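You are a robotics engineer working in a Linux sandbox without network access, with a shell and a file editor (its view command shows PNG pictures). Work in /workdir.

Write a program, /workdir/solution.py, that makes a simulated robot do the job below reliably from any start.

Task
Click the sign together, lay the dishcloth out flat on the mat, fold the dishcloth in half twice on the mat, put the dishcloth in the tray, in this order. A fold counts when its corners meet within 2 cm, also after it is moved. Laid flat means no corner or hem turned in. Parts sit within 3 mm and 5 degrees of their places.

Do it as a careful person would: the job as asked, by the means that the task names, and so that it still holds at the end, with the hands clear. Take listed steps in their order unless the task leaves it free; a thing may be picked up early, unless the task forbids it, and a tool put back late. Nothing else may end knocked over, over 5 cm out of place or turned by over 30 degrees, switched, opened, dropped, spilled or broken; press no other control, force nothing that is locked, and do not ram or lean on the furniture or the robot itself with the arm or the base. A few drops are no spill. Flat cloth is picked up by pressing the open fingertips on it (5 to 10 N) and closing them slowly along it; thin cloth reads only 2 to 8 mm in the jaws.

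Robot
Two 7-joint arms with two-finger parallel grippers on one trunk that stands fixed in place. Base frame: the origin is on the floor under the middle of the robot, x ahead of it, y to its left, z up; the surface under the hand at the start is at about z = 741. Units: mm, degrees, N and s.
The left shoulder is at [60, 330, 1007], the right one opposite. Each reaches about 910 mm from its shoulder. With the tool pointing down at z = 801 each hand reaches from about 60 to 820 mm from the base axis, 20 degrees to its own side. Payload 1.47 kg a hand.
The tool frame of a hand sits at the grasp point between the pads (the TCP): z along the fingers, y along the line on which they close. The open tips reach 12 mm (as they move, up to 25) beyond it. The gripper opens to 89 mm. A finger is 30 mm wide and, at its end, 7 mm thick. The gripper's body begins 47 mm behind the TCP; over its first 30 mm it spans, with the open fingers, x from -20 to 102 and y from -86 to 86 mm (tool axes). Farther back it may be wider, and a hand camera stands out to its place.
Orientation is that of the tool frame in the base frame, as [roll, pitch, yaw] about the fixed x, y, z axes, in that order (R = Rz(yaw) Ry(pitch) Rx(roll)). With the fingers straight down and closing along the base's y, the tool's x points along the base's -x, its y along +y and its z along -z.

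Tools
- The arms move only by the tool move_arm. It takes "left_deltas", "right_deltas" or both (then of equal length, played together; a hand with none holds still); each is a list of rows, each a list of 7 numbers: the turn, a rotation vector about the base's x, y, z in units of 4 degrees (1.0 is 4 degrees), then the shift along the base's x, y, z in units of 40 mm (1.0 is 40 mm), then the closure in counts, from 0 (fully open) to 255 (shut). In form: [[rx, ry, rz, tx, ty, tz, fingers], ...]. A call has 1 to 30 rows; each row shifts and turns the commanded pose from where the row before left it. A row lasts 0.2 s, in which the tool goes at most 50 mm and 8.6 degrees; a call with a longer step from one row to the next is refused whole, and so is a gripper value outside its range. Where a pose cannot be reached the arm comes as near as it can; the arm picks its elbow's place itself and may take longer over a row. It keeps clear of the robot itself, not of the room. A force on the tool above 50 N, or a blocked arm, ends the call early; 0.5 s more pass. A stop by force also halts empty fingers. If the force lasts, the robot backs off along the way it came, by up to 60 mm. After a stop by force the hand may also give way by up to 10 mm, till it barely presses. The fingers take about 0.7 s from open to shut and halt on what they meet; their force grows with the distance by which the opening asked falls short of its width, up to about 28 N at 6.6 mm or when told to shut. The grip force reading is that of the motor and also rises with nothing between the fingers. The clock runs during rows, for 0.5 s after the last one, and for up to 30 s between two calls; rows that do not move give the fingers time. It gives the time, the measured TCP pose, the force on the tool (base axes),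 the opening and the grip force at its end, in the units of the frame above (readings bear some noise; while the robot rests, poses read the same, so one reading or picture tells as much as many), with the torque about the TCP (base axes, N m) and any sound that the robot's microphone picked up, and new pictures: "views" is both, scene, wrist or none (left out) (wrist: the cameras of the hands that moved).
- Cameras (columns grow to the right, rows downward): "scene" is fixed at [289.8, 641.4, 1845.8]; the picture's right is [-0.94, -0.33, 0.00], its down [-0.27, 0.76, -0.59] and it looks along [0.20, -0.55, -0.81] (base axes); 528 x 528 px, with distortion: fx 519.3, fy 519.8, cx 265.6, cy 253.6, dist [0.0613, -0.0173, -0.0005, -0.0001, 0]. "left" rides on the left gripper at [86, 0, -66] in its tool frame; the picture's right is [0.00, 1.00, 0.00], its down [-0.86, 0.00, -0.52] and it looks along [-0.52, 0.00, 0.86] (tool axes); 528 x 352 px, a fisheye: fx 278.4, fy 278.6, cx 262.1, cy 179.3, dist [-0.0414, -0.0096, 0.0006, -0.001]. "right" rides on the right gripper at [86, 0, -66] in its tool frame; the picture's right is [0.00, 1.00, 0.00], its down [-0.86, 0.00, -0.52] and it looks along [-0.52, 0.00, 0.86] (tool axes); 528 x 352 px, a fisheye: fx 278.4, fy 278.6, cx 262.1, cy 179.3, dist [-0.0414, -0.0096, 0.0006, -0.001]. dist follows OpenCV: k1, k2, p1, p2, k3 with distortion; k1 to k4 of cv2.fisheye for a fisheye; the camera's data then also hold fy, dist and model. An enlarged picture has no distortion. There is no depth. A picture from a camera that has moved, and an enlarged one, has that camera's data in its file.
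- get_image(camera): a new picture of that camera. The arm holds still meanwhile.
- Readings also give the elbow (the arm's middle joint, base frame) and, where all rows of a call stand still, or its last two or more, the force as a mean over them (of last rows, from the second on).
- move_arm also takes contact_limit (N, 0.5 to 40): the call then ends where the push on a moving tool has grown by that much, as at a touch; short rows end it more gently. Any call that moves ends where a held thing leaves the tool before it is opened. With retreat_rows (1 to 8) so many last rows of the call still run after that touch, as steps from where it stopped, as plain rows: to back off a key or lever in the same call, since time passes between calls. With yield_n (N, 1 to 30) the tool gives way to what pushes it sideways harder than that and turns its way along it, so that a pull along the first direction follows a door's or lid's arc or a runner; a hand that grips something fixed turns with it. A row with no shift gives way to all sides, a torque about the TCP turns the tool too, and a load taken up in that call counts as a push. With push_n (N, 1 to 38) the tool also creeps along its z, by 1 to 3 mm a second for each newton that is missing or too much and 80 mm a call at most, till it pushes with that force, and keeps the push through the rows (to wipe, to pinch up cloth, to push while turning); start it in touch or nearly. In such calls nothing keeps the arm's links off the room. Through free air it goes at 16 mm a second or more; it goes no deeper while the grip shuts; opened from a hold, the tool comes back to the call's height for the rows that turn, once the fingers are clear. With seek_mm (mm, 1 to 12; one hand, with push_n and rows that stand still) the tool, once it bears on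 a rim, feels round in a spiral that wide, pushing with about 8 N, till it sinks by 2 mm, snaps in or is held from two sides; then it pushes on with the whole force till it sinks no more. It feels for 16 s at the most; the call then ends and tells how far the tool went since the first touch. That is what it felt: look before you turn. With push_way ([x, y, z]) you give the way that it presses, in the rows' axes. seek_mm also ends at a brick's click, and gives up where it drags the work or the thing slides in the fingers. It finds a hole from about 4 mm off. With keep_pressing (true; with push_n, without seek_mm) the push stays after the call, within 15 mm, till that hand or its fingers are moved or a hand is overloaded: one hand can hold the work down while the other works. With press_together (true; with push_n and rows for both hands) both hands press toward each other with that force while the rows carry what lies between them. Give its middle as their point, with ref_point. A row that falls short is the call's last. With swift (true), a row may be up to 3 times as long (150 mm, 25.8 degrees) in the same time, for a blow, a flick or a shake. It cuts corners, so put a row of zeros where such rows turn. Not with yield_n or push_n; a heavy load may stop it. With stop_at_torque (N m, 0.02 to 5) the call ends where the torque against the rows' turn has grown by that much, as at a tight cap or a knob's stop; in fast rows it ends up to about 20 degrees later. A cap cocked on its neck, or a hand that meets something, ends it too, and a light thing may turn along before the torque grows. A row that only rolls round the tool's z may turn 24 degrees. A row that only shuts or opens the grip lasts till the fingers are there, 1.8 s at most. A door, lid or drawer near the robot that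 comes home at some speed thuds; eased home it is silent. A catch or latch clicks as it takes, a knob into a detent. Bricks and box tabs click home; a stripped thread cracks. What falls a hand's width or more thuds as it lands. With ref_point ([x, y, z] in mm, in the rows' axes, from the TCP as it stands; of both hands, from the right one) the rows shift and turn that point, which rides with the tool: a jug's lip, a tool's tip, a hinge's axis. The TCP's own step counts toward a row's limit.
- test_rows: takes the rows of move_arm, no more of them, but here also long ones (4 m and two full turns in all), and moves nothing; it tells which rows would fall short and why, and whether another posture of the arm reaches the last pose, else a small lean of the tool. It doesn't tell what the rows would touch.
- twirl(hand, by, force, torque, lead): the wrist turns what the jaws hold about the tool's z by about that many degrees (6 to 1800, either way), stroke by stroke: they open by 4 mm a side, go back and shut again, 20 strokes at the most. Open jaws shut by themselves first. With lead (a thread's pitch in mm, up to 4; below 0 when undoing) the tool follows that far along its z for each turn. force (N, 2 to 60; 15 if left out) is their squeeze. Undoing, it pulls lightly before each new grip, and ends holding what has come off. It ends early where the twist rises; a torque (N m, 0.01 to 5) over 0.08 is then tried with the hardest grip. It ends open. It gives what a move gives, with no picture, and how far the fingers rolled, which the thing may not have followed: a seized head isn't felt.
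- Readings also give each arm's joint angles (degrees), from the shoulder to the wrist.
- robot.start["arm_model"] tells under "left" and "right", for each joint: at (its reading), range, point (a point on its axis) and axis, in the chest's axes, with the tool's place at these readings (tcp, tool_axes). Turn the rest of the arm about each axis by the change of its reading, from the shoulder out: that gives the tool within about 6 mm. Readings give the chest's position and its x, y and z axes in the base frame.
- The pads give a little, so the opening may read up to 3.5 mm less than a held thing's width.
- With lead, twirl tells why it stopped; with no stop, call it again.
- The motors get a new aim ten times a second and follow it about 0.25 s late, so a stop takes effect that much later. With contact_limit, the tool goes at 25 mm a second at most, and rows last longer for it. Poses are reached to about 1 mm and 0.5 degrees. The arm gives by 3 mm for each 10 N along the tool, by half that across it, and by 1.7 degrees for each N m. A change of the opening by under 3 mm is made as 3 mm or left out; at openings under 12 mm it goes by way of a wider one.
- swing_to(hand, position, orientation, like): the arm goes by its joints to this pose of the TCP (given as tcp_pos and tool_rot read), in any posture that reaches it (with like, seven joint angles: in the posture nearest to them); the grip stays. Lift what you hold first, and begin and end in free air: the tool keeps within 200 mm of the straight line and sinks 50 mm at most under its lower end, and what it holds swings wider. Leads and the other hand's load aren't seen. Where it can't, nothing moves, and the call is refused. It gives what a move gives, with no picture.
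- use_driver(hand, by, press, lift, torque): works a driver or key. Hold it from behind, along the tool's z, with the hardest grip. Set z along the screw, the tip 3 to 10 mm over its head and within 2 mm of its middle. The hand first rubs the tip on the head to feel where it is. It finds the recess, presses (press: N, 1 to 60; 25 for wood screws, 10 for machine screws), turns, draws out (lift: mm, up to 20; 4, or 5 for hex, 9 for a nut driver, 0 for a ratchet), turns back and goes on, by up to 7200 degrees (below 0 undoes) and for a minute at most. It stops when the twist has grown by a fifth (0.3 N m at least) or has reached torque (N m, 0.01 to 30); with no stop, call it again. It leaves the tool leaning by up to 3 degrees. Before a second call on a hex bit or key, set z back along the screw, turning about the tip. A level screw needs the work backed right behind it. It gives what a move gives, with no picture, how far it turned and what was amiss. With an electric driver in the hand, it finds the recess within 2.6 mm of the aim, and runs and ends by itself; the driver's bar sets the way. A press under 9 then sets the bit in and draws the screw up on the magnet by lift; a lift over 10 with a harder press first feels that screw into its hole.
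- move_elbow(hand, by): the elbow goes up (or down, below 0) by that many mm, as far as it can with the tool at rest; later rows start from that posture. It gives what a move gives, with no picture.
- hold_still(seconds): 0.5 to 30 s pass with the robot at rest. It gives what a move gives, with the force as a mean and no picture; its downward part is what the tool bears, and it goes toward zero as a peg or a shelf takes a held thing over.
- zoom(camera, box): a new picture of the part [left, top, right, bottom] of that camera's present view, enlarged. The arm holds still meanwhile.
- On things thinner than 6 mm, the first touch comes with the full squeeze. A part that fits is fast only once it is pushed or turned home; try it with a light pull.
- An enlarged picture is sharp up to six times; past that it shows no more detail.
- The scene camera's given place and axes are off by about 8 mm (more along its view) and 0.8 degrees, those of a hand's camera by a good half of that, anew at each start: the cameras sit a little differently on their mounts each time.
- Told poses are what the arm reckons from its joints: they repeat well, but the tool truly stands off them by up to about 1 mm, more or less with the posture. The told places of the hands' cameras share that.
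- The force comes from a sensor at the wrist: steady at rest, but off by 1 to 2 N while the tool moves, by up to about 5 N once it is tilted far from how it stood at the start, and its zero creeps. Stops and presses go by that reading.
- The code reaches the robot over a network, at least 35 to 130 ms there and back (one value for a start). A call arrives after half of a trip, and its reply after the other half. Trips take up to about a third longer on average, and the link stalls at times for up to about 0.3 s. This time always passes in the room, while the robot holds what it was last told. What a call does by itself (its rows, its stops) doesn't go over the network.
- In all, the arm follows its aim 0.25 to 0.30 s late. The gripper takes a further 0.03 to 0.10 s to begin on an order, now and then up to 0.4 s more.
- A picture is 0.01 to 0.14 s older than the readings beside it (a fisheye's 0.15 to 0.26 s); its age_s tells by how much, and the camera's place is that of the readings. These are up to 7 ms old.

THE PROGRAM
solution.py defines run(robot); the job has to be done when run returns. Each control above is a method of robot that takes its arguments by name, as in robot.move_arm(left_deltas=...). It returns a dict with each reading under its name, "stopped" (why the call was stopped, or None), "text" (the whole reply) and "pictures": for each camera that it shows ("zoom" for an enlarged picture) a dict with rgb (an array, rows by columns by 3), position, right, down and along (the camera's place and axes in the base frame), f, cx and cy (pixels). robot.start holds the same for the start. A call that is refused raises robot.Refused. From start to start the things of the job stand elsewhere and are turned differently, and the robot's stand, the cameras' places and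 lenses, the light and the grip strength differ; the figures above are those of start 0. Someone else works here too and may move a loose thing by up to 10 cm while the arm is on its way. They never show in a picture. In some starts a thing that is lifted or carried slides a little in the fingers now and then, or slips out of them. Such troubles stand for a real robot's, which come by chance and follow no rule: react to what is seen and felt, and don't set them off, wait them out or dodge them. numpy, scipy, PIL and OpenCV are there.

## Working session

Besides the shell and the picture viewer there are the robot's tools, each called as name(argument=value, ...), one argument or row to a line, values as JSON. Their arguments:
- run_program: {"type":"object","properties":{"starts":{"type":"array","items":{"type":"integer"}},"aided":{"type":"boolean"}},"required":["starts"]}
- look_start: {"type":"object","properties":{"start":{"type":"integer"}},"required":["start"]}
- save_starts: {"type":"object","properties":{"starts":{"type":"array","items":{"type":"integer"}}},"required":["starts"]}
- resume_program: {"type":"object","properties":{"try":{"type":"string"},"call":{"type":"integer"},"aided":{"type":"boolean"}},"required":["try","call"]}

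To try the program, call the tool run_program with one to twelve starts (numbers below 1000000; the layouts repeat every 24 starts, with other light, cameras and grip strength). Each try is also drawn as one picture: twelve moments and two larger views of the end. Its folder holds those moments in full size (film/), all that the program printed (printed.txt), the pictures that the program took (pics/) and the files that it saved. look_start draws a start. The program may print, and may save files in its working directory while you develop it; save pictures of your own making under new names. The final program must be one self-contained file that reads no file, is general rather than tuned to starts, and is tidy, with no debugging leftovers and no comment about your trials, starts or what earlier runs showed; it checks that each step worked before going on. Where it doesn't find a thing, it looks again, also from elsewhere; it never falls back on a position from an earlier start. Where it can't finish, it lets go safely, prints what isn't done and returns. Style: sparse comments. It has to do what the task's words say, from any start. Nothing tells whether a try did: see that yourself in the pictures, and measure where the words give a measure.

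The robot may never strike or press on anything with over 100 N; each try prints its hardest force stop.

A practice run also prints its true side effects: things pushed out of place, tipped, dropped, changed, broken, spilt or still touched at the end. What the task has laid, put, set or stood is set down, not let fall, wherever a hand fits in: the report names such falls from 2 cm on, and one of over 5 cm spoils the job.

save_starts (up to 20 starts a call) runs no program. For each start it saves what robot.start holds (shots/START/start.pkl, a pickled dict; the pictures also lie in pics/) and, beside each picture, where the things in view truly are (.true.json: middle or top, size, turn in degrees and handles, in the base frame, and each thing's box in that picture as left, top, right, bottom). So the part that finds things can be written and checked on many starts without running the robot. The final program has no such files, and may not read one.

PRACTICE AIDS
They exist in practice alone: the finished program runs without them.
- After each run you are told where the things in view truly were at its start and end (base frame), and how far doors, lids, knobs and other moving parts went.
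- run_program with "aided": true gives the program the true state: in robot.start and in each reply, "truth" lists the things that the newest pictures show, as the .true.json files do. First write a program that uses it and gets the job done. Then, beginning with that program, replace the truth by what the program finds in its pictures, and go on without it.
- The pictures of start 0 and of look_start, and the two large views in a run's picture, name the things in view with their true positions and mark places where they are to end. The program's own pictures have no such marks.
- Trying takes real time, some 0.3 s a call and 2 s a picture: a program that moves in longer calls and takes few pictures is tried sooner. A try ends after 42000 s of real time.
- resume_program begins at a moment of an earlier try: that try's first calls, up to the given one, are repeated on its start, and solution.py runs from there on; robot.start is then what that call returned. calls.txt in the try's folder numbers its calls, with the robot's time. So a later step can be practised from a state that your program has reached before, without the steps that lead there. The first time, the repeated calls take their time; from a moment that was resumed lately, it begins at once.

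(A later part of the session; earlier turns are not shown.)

```bash
cd /workdir; ls runs | sed 's/_start.*//' | uniq -c | awk '{printf "%s:%s ",$2,$1}'; echo; for r in 095 096 097 098 099 100 101; do for d in runs/${r}_*; do echo "$d: $(grep -E 'strip|quarter|tray m|FAILED|scoop|CFG' $d/printed.txt | cut -c1-110 | tr '\n' '|' | cut -c1-420)"; done; done 2>/dev/null | head -70
```

```text
003:1 004:1 005:1 006:2 007:4 008:1 009:1 010:1 011:1 012:1 013:1 014:1 015:1 016:1 017:1 018:1 019:1 020:1 021:1 022:1 023:1 024:1 025:1 026:1 027:1 028:1 029:1 030:1 031:1 032:1 033:1 034:1 035:1 036:1 037:1 038:1 039:1 040:1 041:1 042:1 043:1 044:12 045:12 046:8 047:4 048:1 049:1 050:1 051:1 052:1 053:1 054:1 055:1 056:1 057:1 058:1 059:4 060:12 061:12 062:6 063:4 064:4 065:6 066:4 067:1 068:1 069:1 070:1 071:1 072:1 073:1 074:1 075:1 076:1 077:1 078:1 079:1 080:1 081:1 082:1 083:1 084:1 085:1 086:1 087:1 088:1 089:1 090:1 091:1 092:1 093:1 094:1 095:1 096:1 097:1 098:1 099:1 100:1 101:12 102:1 103:4 104:1 105:1 106:6 107:8 108:1 109:1 110:1 111:8 112:11 113:8 114:9 115:8 116:7 117:6 118:9 119:9 120:12 121:12 122:12 123:11 124:10 125:10 
runs/095_start33: CFG run='066_start33',stage='quarter'|#20 quarter match 1.00 area 1.05 yaw 87.5 true [[-49,-70,2],[-45,-62,1],[-49,-53,6],[-55,-58,4]] err [[7,-1],[|#34 scoop 7.5 6.8|#47 tray match 0.43 area 0.46 yaw -5.0 true [[236,-470,4],[229,-475,4],[224,-479,26],[224,-471,19]] err [[-5,2|
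runs/096_start35: CFG run='066_start35',stage='flat'|#34 strip match 0.95 area 1.00 yaw 90.0 true [[-42,-211,2],[-42,-203,1],[-39,193,1],[-43,192,2]] err [[-1,1],[|#45 scoop 7.1 4.8|#74 quarter match 0.98 area 1.04 yaw 88.0 true [[-48,-73,2],[-47,-65,1],[-42,-61,6],[-52,-77,4]] err [[5,1],[6|#86 scoop 6.8 6.8|#99 tray match 0.81 area 0.91 yaw -8.0 true [[231,-486,4],[232,-479,4],[232,-485,11],[235,-490,6]] err [[-12,1|
runs/097_start28: CFG run='066_start28',stage='flat'|#35 strip match 0.95 area 0.99 yaw 90.0 true [[-41,-202,2],[-40,-195,1],[-38,198,1],[-44,200,3]] err [[3,3],[4|#45 scoop 8.0 6.4|#75 quarter match 0.98 area 1.03 yaw 87.5 true [[-46,-69,2],[-44,-62,1],[-48,-56,8],[-52,-67,4]] err [[7,-2],[|#86 scoop 7.7 7.0|#99 tray match 0.85 area 0.92 yaw 0.0 true [[164,-500,5],[164,-497,4],[162,-505,17],[167,-505,6]] err [[-8,14]|
runs/098_start33: CFG run='066_start33',pats=[(0,32,-50,8),(0,32,50,8)]|
runs/099_start28: CFG run='066_start28',pats=[(0,32,-50,8),(0,32,50,8)]|
runs/100_start33: CFG run='066_start33'|
runs/101_start72: CFG v=0|FAILED it failed three times|
runs/101_start73: CFG v=0|#444 strip m0.96 a1.01 yaw 90 top-bottom [-2,-6,1] [-4,-6,2]|#453 scoop 6.5 5.6|#479 quarter m1.00 a1.05 yaw 90 L2,3,4-L1 [[6,2,1],[-6,4,3],[-11,2,5]] SPREAD 17|#490 scoop 7.8 7.1|#504 tray m0.91 a0.96 yaw 0 L2,3,4-L1 [[-1,3,1],[14,4,0],[14,0,1]] SPREAD 15|
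runs/101_start74: CFG v=0|#564 strip m0.91 a0.97 yaw 92 top-bottom [-2,-4,1] [-2,-2,1]|#573 scoop 6.4 3.2|#585 strip m0.83 a0.93 yaw 92 top-bottom [-1,-4,1] [-10,4,0]|#596 strip m0.83 a0.93 yaw 92 top-bottom [-1,-4,1] [-10,4,0]|FAILED it failed three times|
runs/101_start75: CFG v=0|#408 strip m0.95 a1.00 yaw 89 top-bottom [-1,-7,1] [-5,-5,2]|#419 scoop 7.6 4.3|#447 quarter m0.99 a1.04 yaw 88 L2,3,4-L1 [[6,2,1],[-1,6,3],[-2,-2,5]] SPREAD 10|#457 scoop 12.9 11.6|FAILED it failed three times|
runs/101_start76: CFG v=0|#516 strip m0.95 a1.00 yaw 88 top-bottom [-3,-8,1] [-6,2,2]|#526 scoop 6.9 4.3|#556 quarter m0.93 a0.99 yaw 88 L2,3,4-L1 [[7,2,1],[-1,-13,3],[-53,-19,5]] SPREAD 63|#565 scoop 6.9 6.9|#578 tray m0.77 a0.88 yaw -10 L2,3,4-L1 [[7,-2,1],[8,-3,12],[-33,-4,13]] SPREAD 42|
runs/101_start77: CFG v=0|#390 strip m0.97 a1.01 yaw 90 top-bottom [-3,-6,1] [-7,-5,1]|#398 scoop 6.8 3.7|#409 strip m0.94 a0.98 yaw 90 top-bottom [-3,-5,1] [8,1,0]|#421 scoop 5.4 6.1|#449 quarter m0.99 a1.07 yaw 89 L2,3,4-L1 [[6,3,1],[2,1,12],[13,10,2]] SPREAD 17|#460 scoop 8.2 7.5|#473 tray m0.88 a0.96 yaw 6 L2,3,4-L1 [[2,2,3],[3,11,25],[0,6,0]] SPREAD 28|
runs/101_start78: CFG v=0|#420 strip m0.97 a1.01 yaw 90 top-bottom [-2,-6,1] [-4,-4,2]|#433 scoop 8.0 6.0|#462 quarter m0.99 a1.04 yaw 90 L2,3,4-L1 [[6,3,1],[-2,7,3],[-3,0,5]] SPREAD 10|#471 scoop 12.0 11.2|#485 tray m0.68 a0.84 yaw 124 L2,3,4-L1 [[-37,13,-2],[-215,-75,-2],[-354,-28,-2]] SPREAD 355|
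runs/101_start79: CFG v=0|FAILED it failed three times|
runs/101_start80: CFG v=0|FAILED it failed three times|
runs/101_start81: CFG v=0|SIGN FAILED the post could not be fitted|FAILED the cloth could not be laid out on the mat|
runs/101_start82: CFG v=0|SIGN FAILED the card was not found|FAILED it failed three times|
runs/101_start83: CFG v=0|#419 strip m0.96 a1.00 yaw 90 top-bottom [-2,-7,1] [-4,-1,1]|#432 scoop 6.8 3.7|#444 strip m0.91 a0.96 yaw 90 top-bottom [-2,-6,1] [-11,4,4]|#453 scoop 8.7 3.7|#465 strip m0.86 a0.93 yaw 90 top-bottom [-2,-6,1] [-14,4,0]|FAILED it failed three times|
```

```bash
cd /workdir; for d in runs/102_* runs/103_*; do echo "$d: $(cat $d/printed.txt | cut -c1-260)"; done; for s in 72 79 80 82; do echo == $s; tail -n 12 runs/101_start$s/printed.txt | cut -c1-160; done; cat dev/old_fold_A.py | sed -n 1,200p | grep -n "def " 
```

```text
runs/102_start75: CFG run='101_start75',stage='quarter',end=1,lever=-15
#21 quarter m0.92 a0.98 yaw 88 L2,3,4-L1 [[7,2,1],[10,-43,3],[-6,-38,39]] SPREAD 56
#22 way 3.3 [ 0.69 -0.14 -0.71]
#29 scoop 9.2 7.3
#32 hang [[226,-512,90],[228,-498,82],[251,-504,83],[239,-492,69]] spread 32
#33 laid 7.3
Trying again: no camera can be brought over the tray.
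Trying again: no camera can be brought over the tray.
Trying again: no camera can be brought over the tray.
FAILED it failed three times
Traceback (most recent call last):
  File "solution.py", line 2019, in run
    for h in rig.hands: h.park()
                        ~~~~~~^^
  File "solution.py", line 398, in park
    self.go(p, tool(self.outward(p)))
    ~~~~~~~^^^^^^^^^^^^^^^^^^^^^^^^^^
  File "solution.py", line 386, in go
    for posture in self.route(q)[1:]:
                   ~~~~~~~~~~^^^
  File "solution.py", line 355, in route
    raise Failed(f"no clear way for the {self.side} arm")
<run_path>.Failed: no clear way for the right arm
runs/103_start104: CFG order='DEHBAFCG'
#216 strip m0.95 [-1,-7,1] [-5,-7,2] | D 6.4 5.3 [-17,-17,24] [-10,-15,31] | E 3.2 3.2 [-39,12,28] [-51,6,34] 
FAILED the hands cannot reach the cloth
runs/103_start106: CFG order='CAFHBGED'
#155 strip m0.96 [-3,-7,1] [-7,-4,1] | C 8.0 6.5 [-17,-16,15] [-12,-15,25] | A 5.7 5.3 [-7,12,0] [-18,17,20] 
FAILED the hands cannot reach the cloth
runs/103_start96: CFG order='HGFEDCBA'
Looking again: the tray is not in sight.
Looking again: the tray is not in sight.
#199 strip m0.96 [-2,-8,1] [-5,-4,1] stopped in row 8 (left hand): the force on the tool passed its limit at 53 N (the readings are from after the stop); the commanded pose is now the measured one
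| G 0.9 0.3 [-28,3,0] [-27,6,0] 
FAILED the hands cannot reach the cloth
runs/103_start99: CFG order='ABCDEFGH'
#176 strip m0.95 [-2,-7,1] [-6,-5,2] | A 6.0 5.6 [-19,-17,22] [-13,-15,29] the hand cannot reach the cloth

FAILED the hands cannot reach the cloth
== 72
CFG v=0
sign at #424 ['[0,-3,842]', '[-1,-2,860]', '[-2,-2,895]']
#436 open m0.87 a0.89 yaw -22 at [-32,350] warp 7 err 53
Trying again: the hands cannot reach the cloth.
#448 open m0.87 a0.88 yaw -22 at [-32,350] warp 6 err 53
Trying again: the hands cannot reach the cloth.
#459 open m0.87 a0.88 yaw -22 at [-32,350] warp 6 err 53
Trying again: the hands cannot reach the cloth.
FAILED it failed three times
== 79
CFG v=0
sign at #363 ['[0,-2,842]', '[0,-2,860]', '[-1,-2,895]']
#373 open m0.88 a0.90 yaw -20 at [-30,386] warp 4 err 49
Trying again: the hands cannot reach the cloth.
#385 open m0.87 a0.89 yaw -20 at [-28,384] warp 9 err 47
Trying again: the hands cannot reach the cloth.
#396 open m0.87 a0.89 yaw -20 at [-30,384] warp 8 err 49
Trying again: the hands cannot reach the cloth.
FAILED it failed three times
== 80
CFG v=0
sign at #384 ['[-1,-3,842]', '[0,-3,860]', '[1,-2,895]']
#394 open m0.83 a0.87 yaw -24 at [-28,312] warp 19 err 52
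Trying again: the hands cannot reach the cloth.
#404 open m0.82 a0.86 yaw -20 at [-28,312] warp 9 err 50
Trying again: the hands cannot reach the cloth.
#413 open m0.82 a0.86 yaw -20 at [-28,312] warp 4 err 50
Trying again: the hands cannot reach the cloth.
FAILED it failed three times
== 82
Trying again: the left arm was stopped: stopped (left hand): the held thing left the tool; the commanded pose is now the measured one.
Trying again: the card slipped out of the fingers.
Trying again: the card has been moved.
SIGN FAILED the card was not found
sign at #628 ['[0,-2,842]', '[69,162,751]', '[6,217,755]']
#640 open m0.59 a0.60 yaw 7 at [-138,358] warp 4 err 151
Trying again: the hands cannot reach the cloth.
#650 open m0.59 a0.60 yaw 7 at [-138,358] warp 6 err 151
Trying again: the hands cannot reach the cloth.
#659 open m0.59 a0.60 yaw 7 at [-138,358] warp 5 err 151
Trying again: the hands cannot reach the cloth.
FAILED it failed three times
5:def ease(n):
9:def fold_track(p, R, middle, goal, way, hang, twist=0.0):
20:def pinch(hands, least, opening):
30:def fold(rig, pair, way, least, opening, hang, first=None):
54:def fold_lengthwise(rig, cloth):
67:def fold_across(rig, strip):
93:def scoop_place(cloth, end, bite):
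99:def scoop(stance, outward, bite, thickness, least):
127:def see_tray(rig):
140:def hollow_tray(rig):
152:def ways_into(tray, p, outward, hang):
169:def put_away(rig, quarter, bite):
```

```bash
cd /workdir; ls runs/101_start73; for r in $(seq 62 94); do for d in runs/0${r}_*; do echo "$d: $(cat $d/printed.txt | cut -c1-130 | tr '\n' '|' | cut -c1-330)"; done; done 2>/dev/null | head -60
```

```text
calls.txt
film.png
log.txt
m000.jpg
m001.jpg
m002.jpg
m003.jpg
m004.jpg
m005.jpg
m006.jpg
m007.jpg
m008.jpg
m009.jpg
m010.jpg
m011.jpg
m012.jpg
m013.jpg
m014.jpg
m015.jpg
m016.jpg
m017.jpg
m018.jpg
m019.jpg
m020.jpg
m021.jpg
m022.jpg
m023.jpg
m024.jpg
m025.jpg
m026.jpg
m027.jpg
m028.jpg
m029.jpg
m030.jpg
m031.jpg
m032.jpg
m033.jpg
m034.jpg
m035.jpg
m036.jpg
m037.jpg
m038.jpg
m039.jpg
m040.jpg
m041.jpg
m042.jpg
m043.jpg
m044.jpg
m045.jpg
m046.jpg
m047.jpg
m048.jpg
m049.jpg
m050.jpg
m051.jpg
m052.jpg
m053.jpg
m054.jpg
m055.jpg
m056.jpg
m057.jpg
m058.jpg
m059.jpg
m060.jpg
m061.jpg
m062.jpg
m063.jpg
m064.jpg
m065.jpg
m066.jpg
m067.jpg
m068.jpg
m069.jpg
m070.jpg
m071.jpg
m072.jpg
m073.jpg
m074.jpg
m075.jpg
m076.jpg
m077.jpg
m078.jpg
m079.jpg
m080.jpg
m081.jpg
m082.jpg
m083.jpg
m084.jpg
m085.jpg
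m086.jpg
m087.jpg
m088.jpg
m089.jpg
m090.jpg
m091.jpg
m092.jpg
printed.txt
solution.py
state.pkl
runs/062_start48: Trying again: the right arm cannot reach [716. -32. 881.].|Trying again: the post was not found.|Trying again: the post was not found.|Trying again: the post was not found.|Trying again: the post was not found.|Trying again: the post was not found.|Trying again: the post was not found.|Trying again: the post was not found.|Tryin
runs/062_start49: Trying again: the post was not found.|Trying again: the post was not found.|Trying again: the post was not found.|Trying again: the post was not found.|Trying again: the post was not found.|Trying again: the post was not found.|Trying again: the post was not found.|Trying again: the post was not found.|Trying again: the post was
runs/062_start52: 
runs/062_start54: Trying again: the post was not found.|Trying again: the post has been moved.|Trying again: the post has been moved.|Trying again: the post was not found.|Trying again: the post has been moved.|Trying again: the post was not found.|Trying again: the post has been moved.|Trying again: the post has been moved.|Trying again: the pos
runs/062_start56: Trying again: the post has been moved.|
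runs/062_start57: Trying again: the post was not found.|Trying again: the post was not found.|Trying again: the post was not found.|Trying again: the post was not found.|Trying again: the post was not found.|Trying again: the post was not found.|Trying again: the post was not found.|Trying again: the post was not found.|Trying again: the post was
runs/063_start48: Trying again: the right hand did not arrive: stopped in row 3 (right hand): the held thing left the tool; the commanded pose is no|Trying again: the post slipped out of the fingers.|
runs/063_start49: 
runs/063_start54: Trying again: the left arm was stopped: stopped (left hand): the held thing left the tool; the commanded pose is now the measured |Trying again: the post slipped out of the fingers.|Trying again: the post has been moved.|Trying again: the right arm was stopped: stopped (right hand): the held thing left the tool; the commanded po
runs/063_start57: Trying again: the frame is not seen in the fingers.|
runs/064_start28: #115 open match 0.84 area 0.86 yaw -18.5 true [[-191,620,0],[-217,352,-70],[107,225,1],[191,493,0]] err [[-8,0],[57,4],[3,1],[2,-2|#115 slide [inf 5.9 0. ] [ -60.   -105.     24.22]|#132 open match 0.76 area 0.79 yaw -9.0 true [[-209,512,-2],[-213,239,-69],[113,163,1],[149,442,0]] err [[25,-10],[69,17],[-3,-2],|#132 slide [inf 4
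runs/064_start33: #113 open match 0.93 area 0.95 yaw 1.5 true [[-181,564,0],[-170,282,0],[232,293,0],[221,574,0]] err [[-4,-3],[-6,-2],[3,-2],[5,-2]|#113 slide [ inf  0.7 88.5] [ -60.   -105.     24.22]|#130 open match 0.66 area 0.73 yaw 5.5 true [[-206,497,0],[-222,228,-9],[146,229,0],[95,500,0]] err [[79,38],[36,50],[2,3],[4,3]]|#130 slide [inf
runs/064_start35: #117 open match 0.83 area 0.85 yaw -14.0 true [[-207,599,-1],[-215,327,-68],[116,224,1],[183,497,0]] err [[-4,-1],[57,5],[3,-1],[4|#117 slide [inf inf  0.] None|#134 open match 0.74 area 0.77 yaw -0.5 true [[-211,469,-57],[-211,190,-65],[124,181,1],[131,460,0]] err [[56,6],[58,9],[-3,-5],[4|#134 slide [inf 0.7 0. ] [ -60.   -105
runs/064_start45: #111 open match 0.87 area 0.89 yaw 20.0 true [[-232,506,-58],[-174,242,0],[206,374,0],[110,638,0]] err [[30,4],[-6,-2],[1,-1],[4,0|#111 slide [ inf  0.6 69.2] [ -60.   -105.     24.22]|#128 open match 0.65 area 0.70 yaw 15.5 true [[-205,417,-120],[-191,209,0],[137,261,0],[58,531,0]] err [[117,-5],[56,58],[1,0],[4,|#128 slide [in
runs/065_start28: #115 open match 0.84 area 0.86 yaw -18.5 true [[-191,620,0],[-217,352,-70],[107,225,1],[191,493,0]] err [[-9,-3],[57,4],[4,0],[1,-|#115 slide [(np.float64(5.2), '[161,-97,28]', np.float64(-0.93)), (np.float64(9.1), '[-35,-103,24]', np.float64(-1.0))]|#140 open match 0.83 area 0.91 yaw 84.5 true [[-165,-160,1],[113,-201,1],[142,1
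runs/065_start33: #113 open match 0.92 area 0.95 yaw 1.0 true [[-181,564,0],[-170,282,0],[232,293,0],[221,574,0]] err [[-3,-2],[-6,-2],[4,-1],[4,-1]|#113 slide [(np.float64(5.0), '[125,-103,24]', np.float64(-1.0)), (np.float64(2.2), '[-135,-103,24]', np.float64(-1.0))]|#138 open match 0.92 area 0.96 yaw 87.5 true [[-156,-196,1],[123,-195,1],[137,
runs/065_start35: #115 open match 0.83 area 0.85 yaw -14.5 true [[-207,599,-1],[-215,327,-68],[116,224,1],[183,497,0]] err [[-7,0],[56,3],[3,-1],[4,|#115 slide [(np.float64(2.3), '[155,-103,24]', np.float64(-1.0)), (np.float64(11.5), '[-75,-112,28]', np.float64(-0.93))]|FAILED no clear way for the right arm|#121 end|
runs/065_start39: #113 open match 0.93 area 0.95 yaw 22.5 true [[-206,452,0],[-93,194,1],[277,351,0],[164,608,0]] err [[-3,-2],[1,1],[3,1],[5,1]]|#113 slide [(np.float64(11.2), '[155,-94,28]', np.float64(-0.93)), (np.float64(0.8), '[-155,-103,24]', np.float64(-1.0))]|#135 open match 0.93 area 0.98 yaw 88.5 true [[-146,-203,1],[133,-201,1],[138,19
runs/065_start42: #118 open match 0.83 area 0.85 yaw 4.5 true [[-219,524,-45],[-220,244,-15],[176,278,0],[149,558,0]] err [[25,1],[3,0],[5,-2],[5,0]|#118 slide [(np.float64(0.1), '[155,-103,24]', np.float64(-1.0)), (np.float64(8.4), '[-121,-109,28]', np.float64(-0.93))]|#140 open match 0.94 area 0.97 yaw 88.5 true [[-146,-201,1],[136,-203,1],[140
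runs/065_start45: #111 open match 0.87 area 0.89 yaw 20.0 true [[-232,504,-58],[-174,240,0],[206,372,0],[110,636,0]] err [[30,4],[-6,-3],[1,-1],[5,0|#111 slide [(np.float64(0.2), '[155,-103,24]', np.float64(-1.0)), (np.float64(0.9), '[-155,-103,24]', np.float64(-1.0))]|#133 open match 0.92 area 0.96 yaw 85.5 true [[-165,-184,1],[115,-198,1],[140,
runs/066_start28: #107 open match 0.84 area 0.86 yaw -18.5 true [[-191,620,0],[-217,352,-70],[107,225,1],[191,493,0]] err [[-7,2],[57,4],[3,2],[2,0]|#107 slide [(8.1, '[166,-99,28]'), (9.1, '[-35,-105,24]')]|#127 open match 0.88 area 0.93 yaw 87.5 true [[-158,-198,1],[124,-194,1],[137,184,1],[-140,202,1]] err [[3,1],[-2,2],[-4,-5],[-1,2|#127 squa
runs/066_start33: #113 open match 0.93 area 0.95 yaw 1.5 true [[-181,564,0],[-170,282,0],[232,293,0],[221,574,0]] err [[-4,-1],[-4,-1],[-3,-3],[5,-1|#113 slide [(5.8, '[125,-105,24]'), (2.2, '[-135,-105,24]')]|#133 open match 0.94 area 0.97 yaw 88.5 true [[-149,-202,1],[130,-200,1],[140,195,1],[-140,199,1]] err [[1,2],[1,-1],[-2,-3],[-1,0|#133 FL
runs/066_start35: #118 open match 0.83 area 0.85 yaw -14.5 true [[-207,599,-1],[-215,327,-68],[116,224,1],[183,497,0]] err [[-8,-2],[56,3],[2,0],[3,|#118 slide [(3.0, '[160,-105,24]'), (14.4, '[-75,-114,28]')]|#139 open match 0.94 area 0.97 yaw 89.5 true [[-144,-207,1],[137,-205,1],[139,191,1],[-142,192,1]] err [[2,1],[-2,0],[-2,-3],[0,-1|#139 FL
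runs/066_start42: FAILED swing_to was refused: it found no way there; nothing moved|#119 end|
runs/070_start28: CFG run='066_start28',td=50|#13 start [[22,-58,2],[24,-52,3],[26,-66,6],[28,-57,12]] spread 14|#19 scoop 13.4|#21 up 12.8|#22 hang 12.8|#23 hang [[18,61,23],[14,56,37],[-5,41,25],[8,35,50]] spread 39|#25 over [[-147,-485,56],[-186,-462,56],[-202,-454,42],[-207,-469,77]] spread 66|#27 laid [[-53,-475,5],[-48,-458,6],[-64,-458,5],
runs/071_start33: CFG run='066_start33'|#14 start [[3,-208,2],[5,-198,3],[17,200,2],[18,195,1]] |#21 lever 10.2 roll 2.44 [406.5  42.2 765.8] [-2.7  2.2 11.1]|#22 lever 11.3 roll 2.26 [406.5  42.2 765.8] [-2.6  2.1 11.1]|#23 lever 10.5 roll 2.04 [406.5  42.2 765.8] [-2.6  2.1 11. ]|#24 lever 4.0 roll 1.85 [406.8  41.8 765.7] [-2.8  2.3 10.7]|#26 
runs/072_start33: CFG run='066_start33',d=50,steps=1,look=False|#14 start [[3,-208,2],[5,-198,3],[17,200,2],[18,195,1]] |#21 lever 18.0 roll 1.76 [405.9  33.1 763. ] [-3.7  1.1 11.3]|#22 lever 16.6 roll 1.31 [405.9  33.  763. ] [-3.5  0.7 11. ]|#23 lever 5.8 roll 0.92 [406.1  32.1 762.8] [-2.3  0.4 10. ]|#24 w 5.7 tipz 742.5 lever -2.5 [ 2.   1.5
runs/073_start33: CFG run='066_start33',d=42,steps=1,look=False|#14 start [[3,-208,2],[5,-198,3],[17,200,2],[18,195,1]] |#21 lever 8.5 roll 2.01 [406.1  37.1 764.6] [-3.   2.4 11. ]|#22 lever 8.5 roll 1.89 [406.1  37.1 764.6] [-3.   2.5 10.9]|#23 lever 10.4 roll 1.77 [406.1  37.1 764.6] [-3.1  2.4 11. ]|#24 lever 7.5 roll 1.58 [406.1  37.1 764.6]
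runs/074_start28: CFG run='066_start28',td=56,ta=50,th=4.5,tdt=2|#13 start [[22,-58,2],[24,-52,3],[26,-66,6],[28,-57,12]] spread 14|#19 scoop 8.0|#21 up 3.8|#22 hang 3.8|#23 hang [[26,25,199],[28,24,218],[18,19,212],[16,29,235]] spread 38|#25 over [[-179,-381,218],[-177,-379,238],[-175,-388,230],[-179,-393,253]] spread 37|#27 laid [[116,-392,10],
runs/075_start28: CFG run='066_start28',td=72,ta=50,th=4.5,tdt=2|#13 start [[22,-58,2],[24,-52,3],[26,-66,6],[28,-57,12]] spread 14|#20 scoop 8.0|#22 up 6.4|#23 hang 6.4|#24 hang [[21,40,183],[20,41,192],[22,34,188],[20,40,218]] spread 35|#26 over [[-176,-387,203],[-177,-388,213],[-174,-384,211],[-177,-387,236]] spread 33|#28 laid [[121,-396,13],
runs/076_start28: CFG run='066_start28',d=72,a=35|#13 start [[22,-58,2],[24,-52,3],[26,-66,6],[28,-57,12]] spread 14|#18 lever 11.9 roll 2.96 [ 436.  -183.9  758. ] [-3.3 -0.8  9.8]|#19 lever 14.9 roll 2.73 [ 436.  -183.7  757.9] [-2.8 -1.5 11. ]|#20 lever 1.2 roll 2.38 [ 436.  -183.4  757.9] [-2.8 -0.5  9.3]|#21 lever 1.0 roll 2.51 [ 436.  -183.
runs/077_start28: CFG ta=105|#13 start [[22,-58,2],[24,-52,3],[26,-66,6],[28,-57,12]] spread 14|#21 scoop 8.3|#23 up 7.0|#24 hang 7.0|#27 laid [[156,-371,11],[149,-368,15],[155,-374,12],[156,-377,25]] spread 15|#36 done [[165,-351,4],[160,-346,6],[173,-345,9],[171,-342,10]] spread 13|
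runs/078_start28: CFG ta=70,td=78,shut=11,tn=6,wait=3|#13 start [[22,-58,2],[24,-52,3],[26,-66,6],[28,-57,12]] spread 14|#21 scoop 13.4|#23 up 12.5|#24 hang 12.5|#27 laid [[-174,-371,15],[-217,-408,0],[35,-330,20],[126,-378,53]] |#36 done [[-172,-374,19],[-214,-411,0],[41,-330,19],[170,-397,4]] |
runs/079_start28: CFG ta=95,td=62,shut=11|#13 start [[22,-58,2],[24,-52,3],[26,-66,6],[28,-57,12]] spread 14|#20 scoop 12.5|#22 up 10.9|#23 hang 10.9|#26 laid [[-77,-324,25],[-40,-357,4],[149,-374,4],[148,-378,11]] |#35 done [[-77,-324,25],[-40,-357,4],[153,-360,4],[154,-355,6]] |
runs/080_start33: CFG run='066_start33'|#13 strip match 0.93 area 0.99 yaw 88.0 true [[3,-208,2],[5,-198,3],[17,200,2],[18,195,1]] err [[-2,2],[0,12],[-4,-3],[-3,-8]]|#23 scoop 8.1 6.5|#29 dragged [[16,-83,2],[18,-74,3],[20,294,53],[18,299,47]] |#29 rest 86.5 0.9 [18,-84,0] aim [-37,-18,14]|#53 quarter match 0.97 area 1.04 yaw 86.5 true [[16,-75,
runs/081_start33: CFG run='066_start33',short=1,a=110,a1=110,d=40,d1=48|#13 strip match 0.93 area 0.99 yaw 88.0 true [[3,-208,2],[5,-198,3],[17,200,2],[18,195,1]] err [[-2,2],[0,12],[-4,-3],[-3,-8]]|#24 scoop 9.1 9.6|#30 dragged [[-13,-82,2],[-10,-73,3],[-6,323,2],[3,319,0]] |#30 rest 82.5 0.83 [-11,-83,0] aim [-113,-13,14]|#34 folded [[-11,-73,2
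runs/082_start33: CFG run='066_start33',short=1,a=85,a1=85,d=42,d1=52,t1=30,rel=18|#13 strip match 0.93 area 0.99 yaw 88.0 true [[3,-208,2],[5,-198,3],[17,200,2],[18,195,1]] err [[-2,2],[0,12],[-3,-4],[-2,-9]]|#23 scoop 8.3 7.3|#29 dragged [[10,-78,2],[12,-69,3],[18,311,51],[16,312,44]] |#29 rest 86.0 0.87 [13,-80,0] aim [-68,-14,18]|#33 folded [
runs/083_start33: CFG run='066_start33',short=1|#13 strip match 0.93 area 1.00 yaw 88.0 true [[3,-208,2],[5,-198,3],[17,200,2],[18,195,1]] err [[-2,2],[0,12],[-4,-3],[-3,-8]]|#23 scoop 6.0 5.7|#29 dragged [[15,-80,2],[17,-71,3],[21,300,54],[18,305,48]] |#29 rest 86.5 0.89 [17,-82,0] aim [-42,-6,18]|#33 folded [[16,-71,2],[18,-62,3],[26,20,8],[21,
runs/084_start35: CFG run='066_start35',short=1|#13 strip match 0.93 area 0.98 yaw 90.0 true [[8,-211,2],[12,-205,3],[12,194,2],[13,192,1]] err [[-7,2],[-3,8],[-4,-2],[-3,-4]]|#26 scoop 6.5 6.0|#34 dragged [[16,-83,2],[20,-77,3],[13,297,52],[9,304,48]] |#34 rest 90.0 0.9 [21,-85,0] aim [-42,-11,18]|#38 folded [[17,-74,2],[20,-67,3],[24,-5,10],[13
runs/085_start28: CFG run='066_start28',short=1|#11 strip match 0.91 area 0.97 yaw 90.0 true [[11,-202,2],[13,-196,3],[9,200,3],[10,201,1]] err [[-4,3],[-2,9],[-4,0],[-3,1]]|#21 scoop 7.7 6.4|#27 dragged [[15,-77,2],[17,-71,3],[8,302,51],[6,309,48]] |#27 rest 87.5 0.89 [19,-80,0] aim [-44,-6,18]|#31 folded [[15,-69,2],[17,-63,3],[24,-59,7],[27,-4
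runs/086_start33: CFG run='066_start33',pics=1,legs=[[(6,3,12)],[(10,5,20),(15,7.5,30)],[(20,10,40),(25,12.5,50)],[(30,15,60),(35,17.5,70),(35,17.5,|#22 folded [[16,-71,2],[18,-62,3],[20,4,11],[12,34,8]] |
runs/087_start33: CFG run='066_start33',pics=1,t1=52,rel=34,slope=0.8,d1=62,legs=[[(0,2,12)],[(0,4,20),(0,6,30)],[(0,8,40),(0,8,40)],[(8,8,40),(16,8|#22 folded [[16,-71,2],[18,-61,3],[22,25,13],[19,33,9]] |
runs/088_start33: CFG run='066_start33',pics=1,t1=0,rel=16,d1=62,legs=[[(6,0,12)],[(10,0,20),(15,0,30),(20,0,40),(25,0,50),(30,0,60),(35,0,70)],[(43|#22 folded [[16,-72,2],[18,-62,3],[22,-80,3],[27,-66,7]] spread 18|
runs/089_start33: CFG run='066_start33',stage='flat'|#13 FLAT shear [8.7 2.7] seen [13.8  8.1]|#21 pinch [2.3, 2.3]|#36 strip match 0.95 area 1.00 yaw 88.5 true [[-48,-205,2],[-45,-196,1],[-32,202,1],[-37,197,3]] err [[1,1],[4,10],[4,-1],[-1,-6]]|#46 scoop 8.3 6.5|#52 dragged [[-50,-78,2],[-46,-70,1],[-13,313,38],[-18,313,47]] |#52 rest 90.0 0.91
runs/090_start33: CFG run='066_start33',look=1|#15 start [[-49,-70,2],[-45,-62,1],[-49,-53,6],[-55,-58,4]] spread 17|#18 down [ 402.7 -200.9  753.3] [-5.  -2.3 10.9] [ 0.09  0.01 -0.01]|#20 shut 7.5 [ 403.7 -199.2  765.9]|#23 shut [[-42,-60,4],[-42,-53,1],[-43,-55,25],[-39,-54,9]] spread 24|#24 up 4.4|#25 hang [[-2,-21,230],[3,-13,223],[-1,-17,25
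runs/091_start33: CFG run='066_start33',pats=[(0,-5,8),(0,-5,20),(14,-5,20)]|#2 p [ 202.8 -466.9    3. ] [-0.71  0.71 -0.  ]|#3 start [[218,-471,13],[209,-464,4],[212,-474,28],[211,-473,23]] spread 26|#7 pat 4.399999999999977 [-1.4  0.8  8.1]|#10 patted [[224,-468,4],[205,-446,4],[213,-476,8],[214,-475,6]] spread 31|#13 pat 3.8999999999999773 [-3
runs/092_start33: CFG run='066_start33',look=1,k=0|#15 start [[-49,-70,2],[-45,-62,1],[-49,-53,6],[-55,-58,4]] spread 17|#18 down [ 519.7 -200.2  753.2] [-4.9 -1.  12.5] [0.   0.21 0.  ]|#19 shut 6.8 [ 520.3 -201.6  766.2]|#22 shut [[-33,-74,2],[-27,-66,1],[-44,-49,25],[-40,-54,28]] spread 36|#23 up 3.6|#24 hang [[37,-45,143],[37,-26,115],[-79,12
runs/093_start33: CFG run='066_start33',crel=42,ws=(70,70,70,70),ex=75,ey=50|#14 seen [-56,-69,0]|#15 start [[-49,-70,2],[-45,-62,1],[-49,-53,6],[-55,-58,4]] spread 17|#18 down [ 402.3 -201.1  753.2] [-4.8 -2.  10.8] [ 0.04 -0.01 -0.03]|Traceback (most recent call last):|  File "<frozen runpy>", line 203, in _run_module_as_main|  File "<frozen ru
runs/094_start33: CFG run='066_start33',crel=25,shut=5,ws=(70,70,70,70),d0=27|#14 seen [-56,-67,0]|#15 start [[-49,-70,2],[-45,-62,1],[-49,-53,6],[-55,-58,4]] spread 17|#18 down [ 404.7 -197.3  753.3] [-4.1 -2.4 10.7] [0.08 0.2  0.03]|#19 shut 7.5 [ 406.1 -196.   765.9]|#22 shut [[-44,-61,19],[-36,-52,1],[-42,-52,35],[-43,-54,22]] spread 35|#23 u
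```

```bash
cd /workdir; grep -n "# ------.*folding" runs/101_start73/solution.py; sed -n '/-- folding/,/def see_tray/p' runs/101_start73/solution.py; grep -n "^CFG" runs/101_start73/solution.py; for s in 74 77 83; do grep -E "scoop|lever|strip" runs/101_start$s/log.txt | cut -c1-150; done
```

```text
1708:# ---------------------------------------------------------------- folding
# ---------------------------------------------------------------- folding

def pinch(hands):
    closing = [(None, None, 50)] * 5 + [(None, None, 50 * (1 - t)) for t in ramp(8)] + [(None, None, 0)] * 2
    together(hands, [closing] * len(hands), push_n=6)
    dbg('pinch', [float(hand.width) for hand in hands])
    if min(hand.width for hand in hands) < 1.2:
        together(hands, [[(hand.aim_p + Z * 6, None, w) for w in (20, 40, 50, 50)] for hand in hands])
        rise(hands)
        raise Failed("the cloth was not pinched")


def fold_lengthwise(rig, cloth):
    """Pinches both ends of the middle line, lifts the cloth till it hangs double and lays it down away from the robot."""
    ends = (cloth.corners[1] + cloth.corners[2]) / 2, (cloth.corners[0] + cloth.corners[3]) / 2
    along = unit(ends[0] - ends[1])
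    away = np.cross(along, Z)
    back = (rig.mat[0] - (ends[0] + ends[1]) / 2) @ away - 170
    lift = [(0, 151 * t) for t in ramp(12)] + [(back * (1 - cos(180 * t)) / 2, 151) for t in ramp(12)] + [(back, 151)] * 3
    lay = polyline([(back, 151), (back + 20, 141), (back + 160, 101), (back + 251, 4)], 16)
    choices = []
    for hand, end in zip(rig.hands, ends):
        p = end - along * hand.sign * 22 + Z * tip(50)
        choices.append(stances(hand, [[(p + away * d + Z * z, tool(bearing(along) + spin)) for d, z in [(0, 0), *lift, *lay]]
                                      for spin in (0, 180)], 50))
    hands = approach(best_pair(*choices), 50)
    pinch(hands)
    starts = [hand.aim_p for hand in hands]
    for path in (lift, lay):
        together(hands, [[(p + away * d + Z * z, None, None) for d, z in path] for p in starts])
    together(hands, [[(hand.aim_p + away * w / 2, None, w) for w in (10, 20, 30, 40, 50, 50)] for hand in hands])
    rise(hands)


def scoop_place(cloth, end, bite):
    """Where the tool starts to scoop the middle of this end of the cloth."""
    side = cloth.edge(1, 1, end * (cloth.size[0] / 2 - 35)) - 71
    return cloth.point((cloth.edge(0, end, side, 25) - end * (bite / 2 - 4), side)) + Z * (tip(bite + 8) + 2)


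def scoop(stance, outward, bite, thickness, least):
    """Takes all layers at an edge: one finger holds them down while the other, bearing on the mat, sweeps them up."""
    hand, opening, (p, R), axis = stance.hand, bite + 8, stance.track[0], np.cross(outward, Z)
    roll = np.degrees(thickness / (opening + 7))
    approach([stance], opening)
    hand.play(hand.line(R=turn(axis, -roll) @ R) + [(None, None, None)] * 3)
    idle, unloaded = hand.torque, hand.force
    for _ in range(5):
        together([hand], [[(None, turn(axis, -roll) @ R, None)] * 6], push_n=11)
        load = hand.force - unloaded
        lever = (1000 * (hand.torque - idle) @ axis - tip(opening) * load @ outward) / max(load[2], 3)
        dbg2('lever %.1f roll %.2f' % (lever, roll), hand.p)
        if abs(lever - CFG['lever']) < 4:
            break
        roll += (CFG['lever'] - lever) / 29
    start = hand.aim_p
    sweep = [(start - outward * opening / 2 * t, turn(axis, -roll - 2.2 * t) @ R, opening * (1 - t)) for t in ramp(CFG['sweep'])]
    together([hand], [sweep + [(None, None, 0)] * 6], push_n=11)
    w, low = float(hand.width), hand.aim_p
    together([hand], [hand.line(low + Z * 30 - outward * 3, R, step=8) + [(None, None, None)] * 2])
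    dbg('scoop', w, float(hand.width))
    if hand.width < least:
        together([hand], [hand.line(low + Z * 10, step=8) + [(low + Z * 10 + outward * w / 2, None, w) for w in range(14, 85, 14)]])
        rise([hand])
        raise Failed("not all layers of the cloth were taken")


def fold_across(rig, strip, bite):
    """Scoops up the left end, draws the strip along and turns that end over onto the other."""
    c = CFG
    hand, along = rig.left, strip.R[:, 0]
    p = scoop_place(strip, 1, bite)
    choices = stances(hand, [[(p + along * d, tool(bearing(along) + spin)) for d in (0, 130, -230)] for spin in (90, -90)], 56)
    scoop(easiest(choices), along, bite, 1.6, 4.0)
    together([hand], [hand.line(hand.aim_p + along * 130 + Z * 10, step=14)])
    tail = strip.point((-81, 0))
    rest = Cloth(bare_chart(rig, look_down(rig.right, tail), tail[1] + 200), QUARTER)
    rig.right.park()
    side = rest.edge(1, 1, -65) - 71
    end = rest.point((rest.edge(0, -1, side + 20, 40) + bite + c['d1'], side)) + Z * (16 + tip(0))
    dbg2('rest', rest.yaw, round(rest.match, 2), fmt(rest.corners[3] - rig.mat[0]), 'aim', fmt(end - rig.mat[0]))
    begin, R, twist = hand.aim_p, hand.aim_R, wrap(rest.yaw - strip.yaw, 180)
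    together([hand], [[(begin + (end - begin) * (1 - cos(180 * t)) / 2 + Z * 120 * sin(180 * t), turn(Z, twist * t) @ R, None)
                       for t in ramp(28)]])
    # The outer finger stays put as a backstop while the end unrolls, then brushes over it.
    release = [(end - along * w / 2, None, w) for w in (12, 20, 30, 40, 50, 60, 70, 70)]
    brush = [(end - along * (35 + d) - Z * z, None, None) for d, z in polyline([(0, 0), (10, 8), (42, 8), (54, 0)], 9)]
    together([hand], [release + brush])
    rise([hand])


def see_tray(rig):
1996:CFG=dict(run='066_start28',td=74,d=44,d1=18,lever=5,sweep=10)
#564 strip [[-38,-189,2],[-36,-185,1],[-42,209,1],[-44,207,2]]
#564 strip m0.91 a0.97 yaw 92 top-bottom [-2,-4,1] [-2,-2,1]
#570 lever 10.6 roll 1.55 [521.2  95.6 764.3]
#571 lever 8.7 roll 1.36 [521.2  95.7 764.4]
#573 scoop 6.4 3.2
#585 strip [[-38,-185,2],[-37,-181,1],[-20,208,1],[-30,212,1]]
#585 strip m0.83 a0.93 yaw 92 top-bottom [-1,-4,1] [-10,4,0]
#596 strip [[-38,-185,2],[-37,-181,1],[-20,208,1],[-30,212,1]]
#596 strip m0.83 a0.93 yaw 92 top-bottom [-1,-4,1] [-10,4,0]
#390 strip [[-42,-207,2],[-39,-201,1],[-34,201,1],[-41,196,2]]
#390 strip m0.97 a1.01 yaw 90 top-bottom [-3,-6,1] [-7,-5,1]
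#396 lever 6.8 roll 1.55 [472.2 133.8 764.8]
#398 scoop 6.8 3.7
#409 strip [[-42,-201,2],[-39,-196,1],[-29,202,1],[-37,201,1]]
#409 strip m0.94 a0.98 yaw 90 top-bottom [-3,-5,1] [8,1,0]
#415 lever -0.4 roll 1.46 [471.9 128.5 764. ]
#416 lever 0.7 roll 1.64 [471.9 128.4 763.9]
#417 lever 11.8 roll 1.79 [471.8 128.9 764. ]
#418 lever 11.3 roll 1.56 [471.8 128.9 763.9]
#419 lever 0.4 roll 1.34 [471.9 128.4 764. ]
#421 scoop 5.4 6.1
#455 lever 17.8 roll 2.58 [457.8 -94.  757. ]
#456 lever 11.3 roll 2.13 [457.9 -93.9 757. ]
#457 lever 9.9 roll 1.92 [457.9 -93.9 757. ]
#458 lever 4.3 roll 1.75 [457.8 -92.9 756.8]
#460 scoop 8.2 7.5
#419 strip [[-42,-212,2],[-40,-205,1],[-40,191,1],[-44,190,2]]
#419 strip m0.96 a1.00 yaw 90 top-bottom [-2,-7,1] [-4,-1,1]
#426 lever 16.0 roll 1.55 [469.4 230.2 764.5]
#427 lever -2.9 roll 1.18 [469.6 229.4 764.3]
#428 lever 0.3 roll 1.45 [469.6 229.4 764.3]
#429 lever 11.5 roll 1.61 [469.7 230.2 764.6]
#430 lever 11.7 roll 1.39 [469.7 230.2 764.6]
#432 scoop 6.8 3.7
#444 strip [[-43,-208,2],[-41,-202,1],[-27,186,3],[-38,190,7]]
#444 strip m0.91 a0.96 yaw 90 top-bottom [-2,-6,1] [-11,4,4]
#451 lever 5.7 roll 1.46 [469.3 212.  763.8]
#453 scoop 8.7 3.7
#465 strip [[-43,-206,2],[-41,-200,1],[-28,179,1],[-42,183,1]]
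#465 strip m0.86 a0.93 yaw 90 top-bottom [-2,-6,1] [-14,4,0]
```

```bash
cd /workdir; cp src/i_fold.py dev/old_fold_B2.py; sed -n 1,98p dev/old_fold_A.py; grep -n "^CFG" dev/old_dbg_A.py; sed -n '/^def report/,/^def recall/p' dev/old_dbg_A.py; cat tmp/t_fB.py
```

```text
# ---------------------------------------------------------------- folding

def ease(n):
    return (1 - cos(180 * ramp(n))) / 2


def fold_track(p, R, middle, goal, way, hang, twist=0.0):
    """Lifts the cloth till it hangs, turns it about its middle and lays it down, dragging the hem at first so that it trails."""
    lay = polyline([(-hang - 100, hang), (-hang - 80, hang - 10), (60 - hang, hang - 50), (-3, 11)], 16)
    lay = np.vstack([lay, (0, 7)])
    top = goal - way * (hang + 100)
    moves = [(middle + Z * hang * t, 0) for t in (0, *ramp(hang // 12))]
    moves += [(middle + (top - middle) * t + Z * hang, twist * t) for t in (*ease(14), 1, 1, 1)]
    moves += [(goal + way * d + Z * z, twist) for d, z in lay]
    return [(centre + turn(Z, angle) @ (p - middle), turn(Z, angle) @ R) for centre, angle in moves]


def pinch(hands, least, opening):
    closing = [(None, None, opening)] * 5 + [(None, None, opening * (1 - t)) for t in ramp(8)] + [(None, None, 0)] * 2
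    together(hands, [closing] * len(hands), push_n=CFG['pp'], push_way=[0, 0, -1])
    dbg2('pinch', [float(hand.width) for hand in hands][::-1 if CFG.get('near') else 1])
    if min(hand.width for hand in hands) < least:
        together(hands, [[(hand.aim_p + Z * 6, None, w) for w in (20, 40, 50, 50)] for hand in hands])
        rise(hands)
        raise Failed("the cloth was not pinched")


def fold(rig, pair, way, least, opening, hang, first=None):
    """Pinches the two ends of a middle line, lifts the cloth till it hangs double and lays it down this way."""
    hands = approach(pair, opening)
    if first and CFG['pull']:
        back = unit(at(first.p - first.other.p, 0))
        pinch([first], 0, opening)
        together([first], [first.line(first.aim_p + Z * CFG['pz'], step=4) + first.line(first.aim_p + Z * CFG['pz'] + back * CFG['pull'], step=4)[1:] + [(None, None, None)]])
        if CFG['pics'] > 1: dzoom(first.other, first.other.p - Z * 25, 90)
        pinch([first.other], least, opening)
    else:
        pinch(hands, least, opening)
    pair = [s._replace(track=[(p + unit(at(s.hand.p - s.hand.other.p, 0)) * CFG['taut' if first else 'taut1'] / 2 * min(1, i / 6), R) for i, (p, R) in enumerate(s.track)]) for s in pair]
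    n = hang // 12 + 1
    if first and CFG['pics'] > 1:
        together(hands, [[(p, R, None) for p, R in stance.track[1:3]] + [(None, None, None)] * 3 for stance in pair])
        for hand in (first.other, first): dzoom(hand, hand.p - Z * 25, 110)
    together(hands, [[(p, R, None) for p, R in stance.track[3 if first and CFG['pics'] > 1 else 1:n]] + [(None, None, None)] * 3 for stance in pair]); hung(rig, 'up', unit(at(hands[0].p - hands[1].p, 0)))
    trace(rig, 'hang', way, first)
    for a, b, tag in ((n, n + 17, 'top'), (n + 17, n + 28, 'mid'), (n + 28, 999, 'end')):
        together(hands, [[(p, R, None) for p, R in stance.track[a:b]] for stance in pair]); trace(rig, tag, way, first)
    together(hands, [[(hand.aim_p + way * w / 2, None, w) for w in (10, 20, 30, 40, 50, 50)] for hand in hands])
    rise(hands); trace(rig, 'free', way, first)


def fold_lengthwise(rig, cloth):
    """Leaves the lower layer a little proud, for the second fold to take hold of."""
    ends = (cloth.corners[1] + cloth.corners[2]) / 2, (cloth.corners[0] + cloth.corners[3]) / 2
    middle, along = (ends[0] + ends[1]) / 2, unit(ends[0] - ends[1])
    away = np.cross(along, Z)
    goal = middle + away * ((rig.mat[0] - middle) @ away + CFG['fx'])
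    choices = []
    for hand, end in zip(rig.hands, ends):
        p = end - along * hand.sign * CFG['in1'] - away * CFG['off'] + Z * tip(50)
        choices.append(stances(hand, [fold_track(p, tool(bearing(along) + spin + CFG['psi']), middle, goal, turn(Z, CFG['slant']) @ away, 151) for spin in (0, 180)], 50))
    fold(rig, best_pair(*choices), away, 1.2, 50, 151)


def fold_across(rig, strip):
    """One hand takes the crease, the other the lower layer's margin, which carries the upper layer with it."""
    c = CFG
    local = (strip.corners - strip.p) @ strip.R
    mids = {1: local[2:, 0].mean(), -1: local[:2, 0].mean()}; half = local[:, 0].mean()
    grips = []
    for side, lean, inset, skew in ((1, c['ln'], c['inn'], 0), (-1, c['lf'], c['inf'], c['sk'])):
        R = tool(bearing(strip.R[:, 1] * side) + c['psi2'], -lean)
        grips.append((strip.point(((half + (mids[side] - half) * c['bi']) - skew, strip.edge(1, side, half) - side * inset)) - R @ (15 if lean > 0 else -15, 0, tip(c['o2'])), R))
    middle = strip.point((half, 0))
    for twist, (sense, reach), near in itertools.product((0, 15, 25), [(c['sense'], r) for r in (100, 60, 130, 25, 155)], (1, 0)):
        way = turn(Z, twist * (2 * near - 1)) @ strip.R[:, 0] * sense; c['way'] = way
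        goal = at((middle[0], rig.mat[0][1]), MAT) + way * reach
        with contextlib.suppress(Failed):
            pair = best_pair(*(stances(hand, [fold_track(*grips[near != i], middle, goal, way, 210, twist * (2 * near - 1))], c['o2'], marks=16)
                               for i, hand in enumerate(rig.hands)), c['apart'])
            break
    else:
        raise Failed("the hands cannot reach the cloth")
    dbg2('way', twist, reach, sense, near, 'grips', [fmt(p + R @ (15, 0, tip(c['o2'])) - rig.mat[0]) for p, R in grips])
    c['near'] = near
    fold(rig, pair, way, c['least2'], c['o2'], 210, rig.hands[1 - near])
    together(rig.hands, [hand.line(hand.aim_p + Y * hand.sign * 110 + Z * 60, rows=6) for hand in rig.hands])
    return goal - way * 100


def scoop_place(cloth, end, bite):
    """Where the tool starts to scoop the middle of this end of the cloth."""
    side = cloth.edge(1, -1, end * (cloth.size[0] / 2 - 35)) + cloth.size[1] / 2 - 2 + CFG['so'] * end
    return cloth.point((cloth.edge(0, end, side, 25) - end * (bite / 2 - 4), side)) + Z * (tip(bite + 8) + 2)


114:CFG=dict(td=30,d=44,d1=18,push=11,share=.58,droll=2.2,sweep=10,end=-1,least=0,pics=1,pp=6,fx=60,off=0,hy=0,sk=4,psi=8,psi2=0,so=0,sy=0,apart=10,ln=12,lf=12,inn=3,inf=8,o2=50,least2=0)
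def report(rig,cloth,tag):
    C=corners_true(rig,True); M=rig.mat[0]; head='%s m%.2f a%.2f yaw %.0f'%(tag,cloth.match,cloth.area/cloth.size.prod(),cloth.yaw)
    if not C.any(): return dbg(head)
    dbg2(tag,fmt(C-M))
    if tag in ('open','cover'):
        err=max(min(norm(c[:2]-k[:2]) for k in cloth.corners) for c in C)
        return dbg(head,'at',fmt((cloth.p-M)[:2]),'warp %.0f err %.0f'%(cloth.warp,err))
    if tag=='strip': return dbg(head,'top-bottom',fmt((C[0]-C[1])@cloth.R[:,:2]),fmt((C[3]-C[2])@cloth.R[:,:2]))
    out=cloth.R[:,0]*np.sign((C.mean(0)-cloth.p)@cloth.R[:,0]); side=cloth.R[:,1]*np.sign((C.mean(0)-cloth.p)@cloth.R[:,1])
    dbg(head,fmt((C[[0,2,3]]-C[1])@np.array([-side,out]).T),'SPREAD %.0f'%spread(C))
def hung(rig,tag,u):
    C=corners_true(rig,True); w=[float(h.width) for h in rig.hands if h.opening==0]
    if not C.any(): return dbg(tag,w)
    if spread(C)>200: return dbg2(tag,fmt((C[0]-C[1])@np.array([u,-Z]).T),fmt((C[3]-C[2])@np.array([u,-Z]).T),w)
    u=u*np.sign((truth(rig,'dishcloth',False)[0]['centre']-C.mean(0))@u); dbg(tag,fmt((C[[0,2,3]]-C[1])@np.array([u,-Z]).T),'S%.0f'%spread(C),w)
def recall(robot):
exec(open('/workdir/tmp/lib.py').read())
class C(Cloth):
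    def __init__(s,p,size,yaw): s.p=p; s.yaw=yaw; s.size=np.array(size,float); s.corners=np.array([s.point(k*s.size/2) for k in CORNERS])
    def edge(s,axis,sign,place,reach=0): return sign*s.size[axis]/2
def fold(rig,pair,way,tilt,*a): print(' | t%d'%tilt,[(float(s.cost.round(1)),fmt((s.track[0][0]-rig.mat[0])[:2]),round(np.degrees(np.arcsin(s.track[0][1][0,2])))) for s in pair],'%.0f'%bearing(way),end='')
def together(*a): pass
class Stop(Exception): pass
def scoop(s,*a): print(' tray',s.cost.round(1),s.track[-1][1][:,2]); raise Stop
dbg2=lambda *a:0
def layout(n):
    T={}
    for f in glob.glob('/workdir/shots/%d/pics/*.true.json'%n):
        j=json.load(open(f)); j=j if isinstance(j,list) else next(v for v in j.values() if isinstance(v,list))
        for t in j: T[t['name']]=t
    rig=restore(Fake(n),'/workdir/states/%d.pkl'%(72+n%12)); M=np.array(T['mat']['top']); d=M-rig.mat[0]
    if n>11:
        rig.mat=M,0.; rig.low,rig.high=rig.low+d[:2],rig.high+d[:2]; rig.fixtures.pop('carton',None)
        for k in ('leaflet','block'):
            for b in rig.fixtures.get(k,[]): b.centre+=d
        for q in rig.parts: q.place(q.p+d,q.R)
        t=T['show tray']; rig.fixtures['tray']=[Box(at(t['top'],772),turn(Z,t['yaw']+90),(412,280,64))]
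    rig.parts=rig.all(Foot); fake_sign(rig); return rig
if __name__=='__main__':
  import sys,time; CFG.update(eval('dict(%s)'%(sys.argv[1] if len(sys.argv)>1 else '')))
  for n in eval(sys.argv[2]) if len(sys.argv)>2 else range(24):
    rig=layout(n); M=rig.mat[0]; print(n,fmt(M[:2]),end=' '); t=time.time()
    try:
        p,way=fold_across(rig,C(M,OPEN,90)); print(fmt((p-M)[:2]),end='')
        p,way=fold_again(rig,C(p,HALF,wrap(bearing(way)+90-45,180)+45),way); print(fmt((p-M)[:2]),end=''); put_away(rig,C(p,QUARTER,bearing(way)+90),way,30)
    except Failed as e: print('  FAIL',e)
    except Stop: pass
  print(time.time()-t)
```

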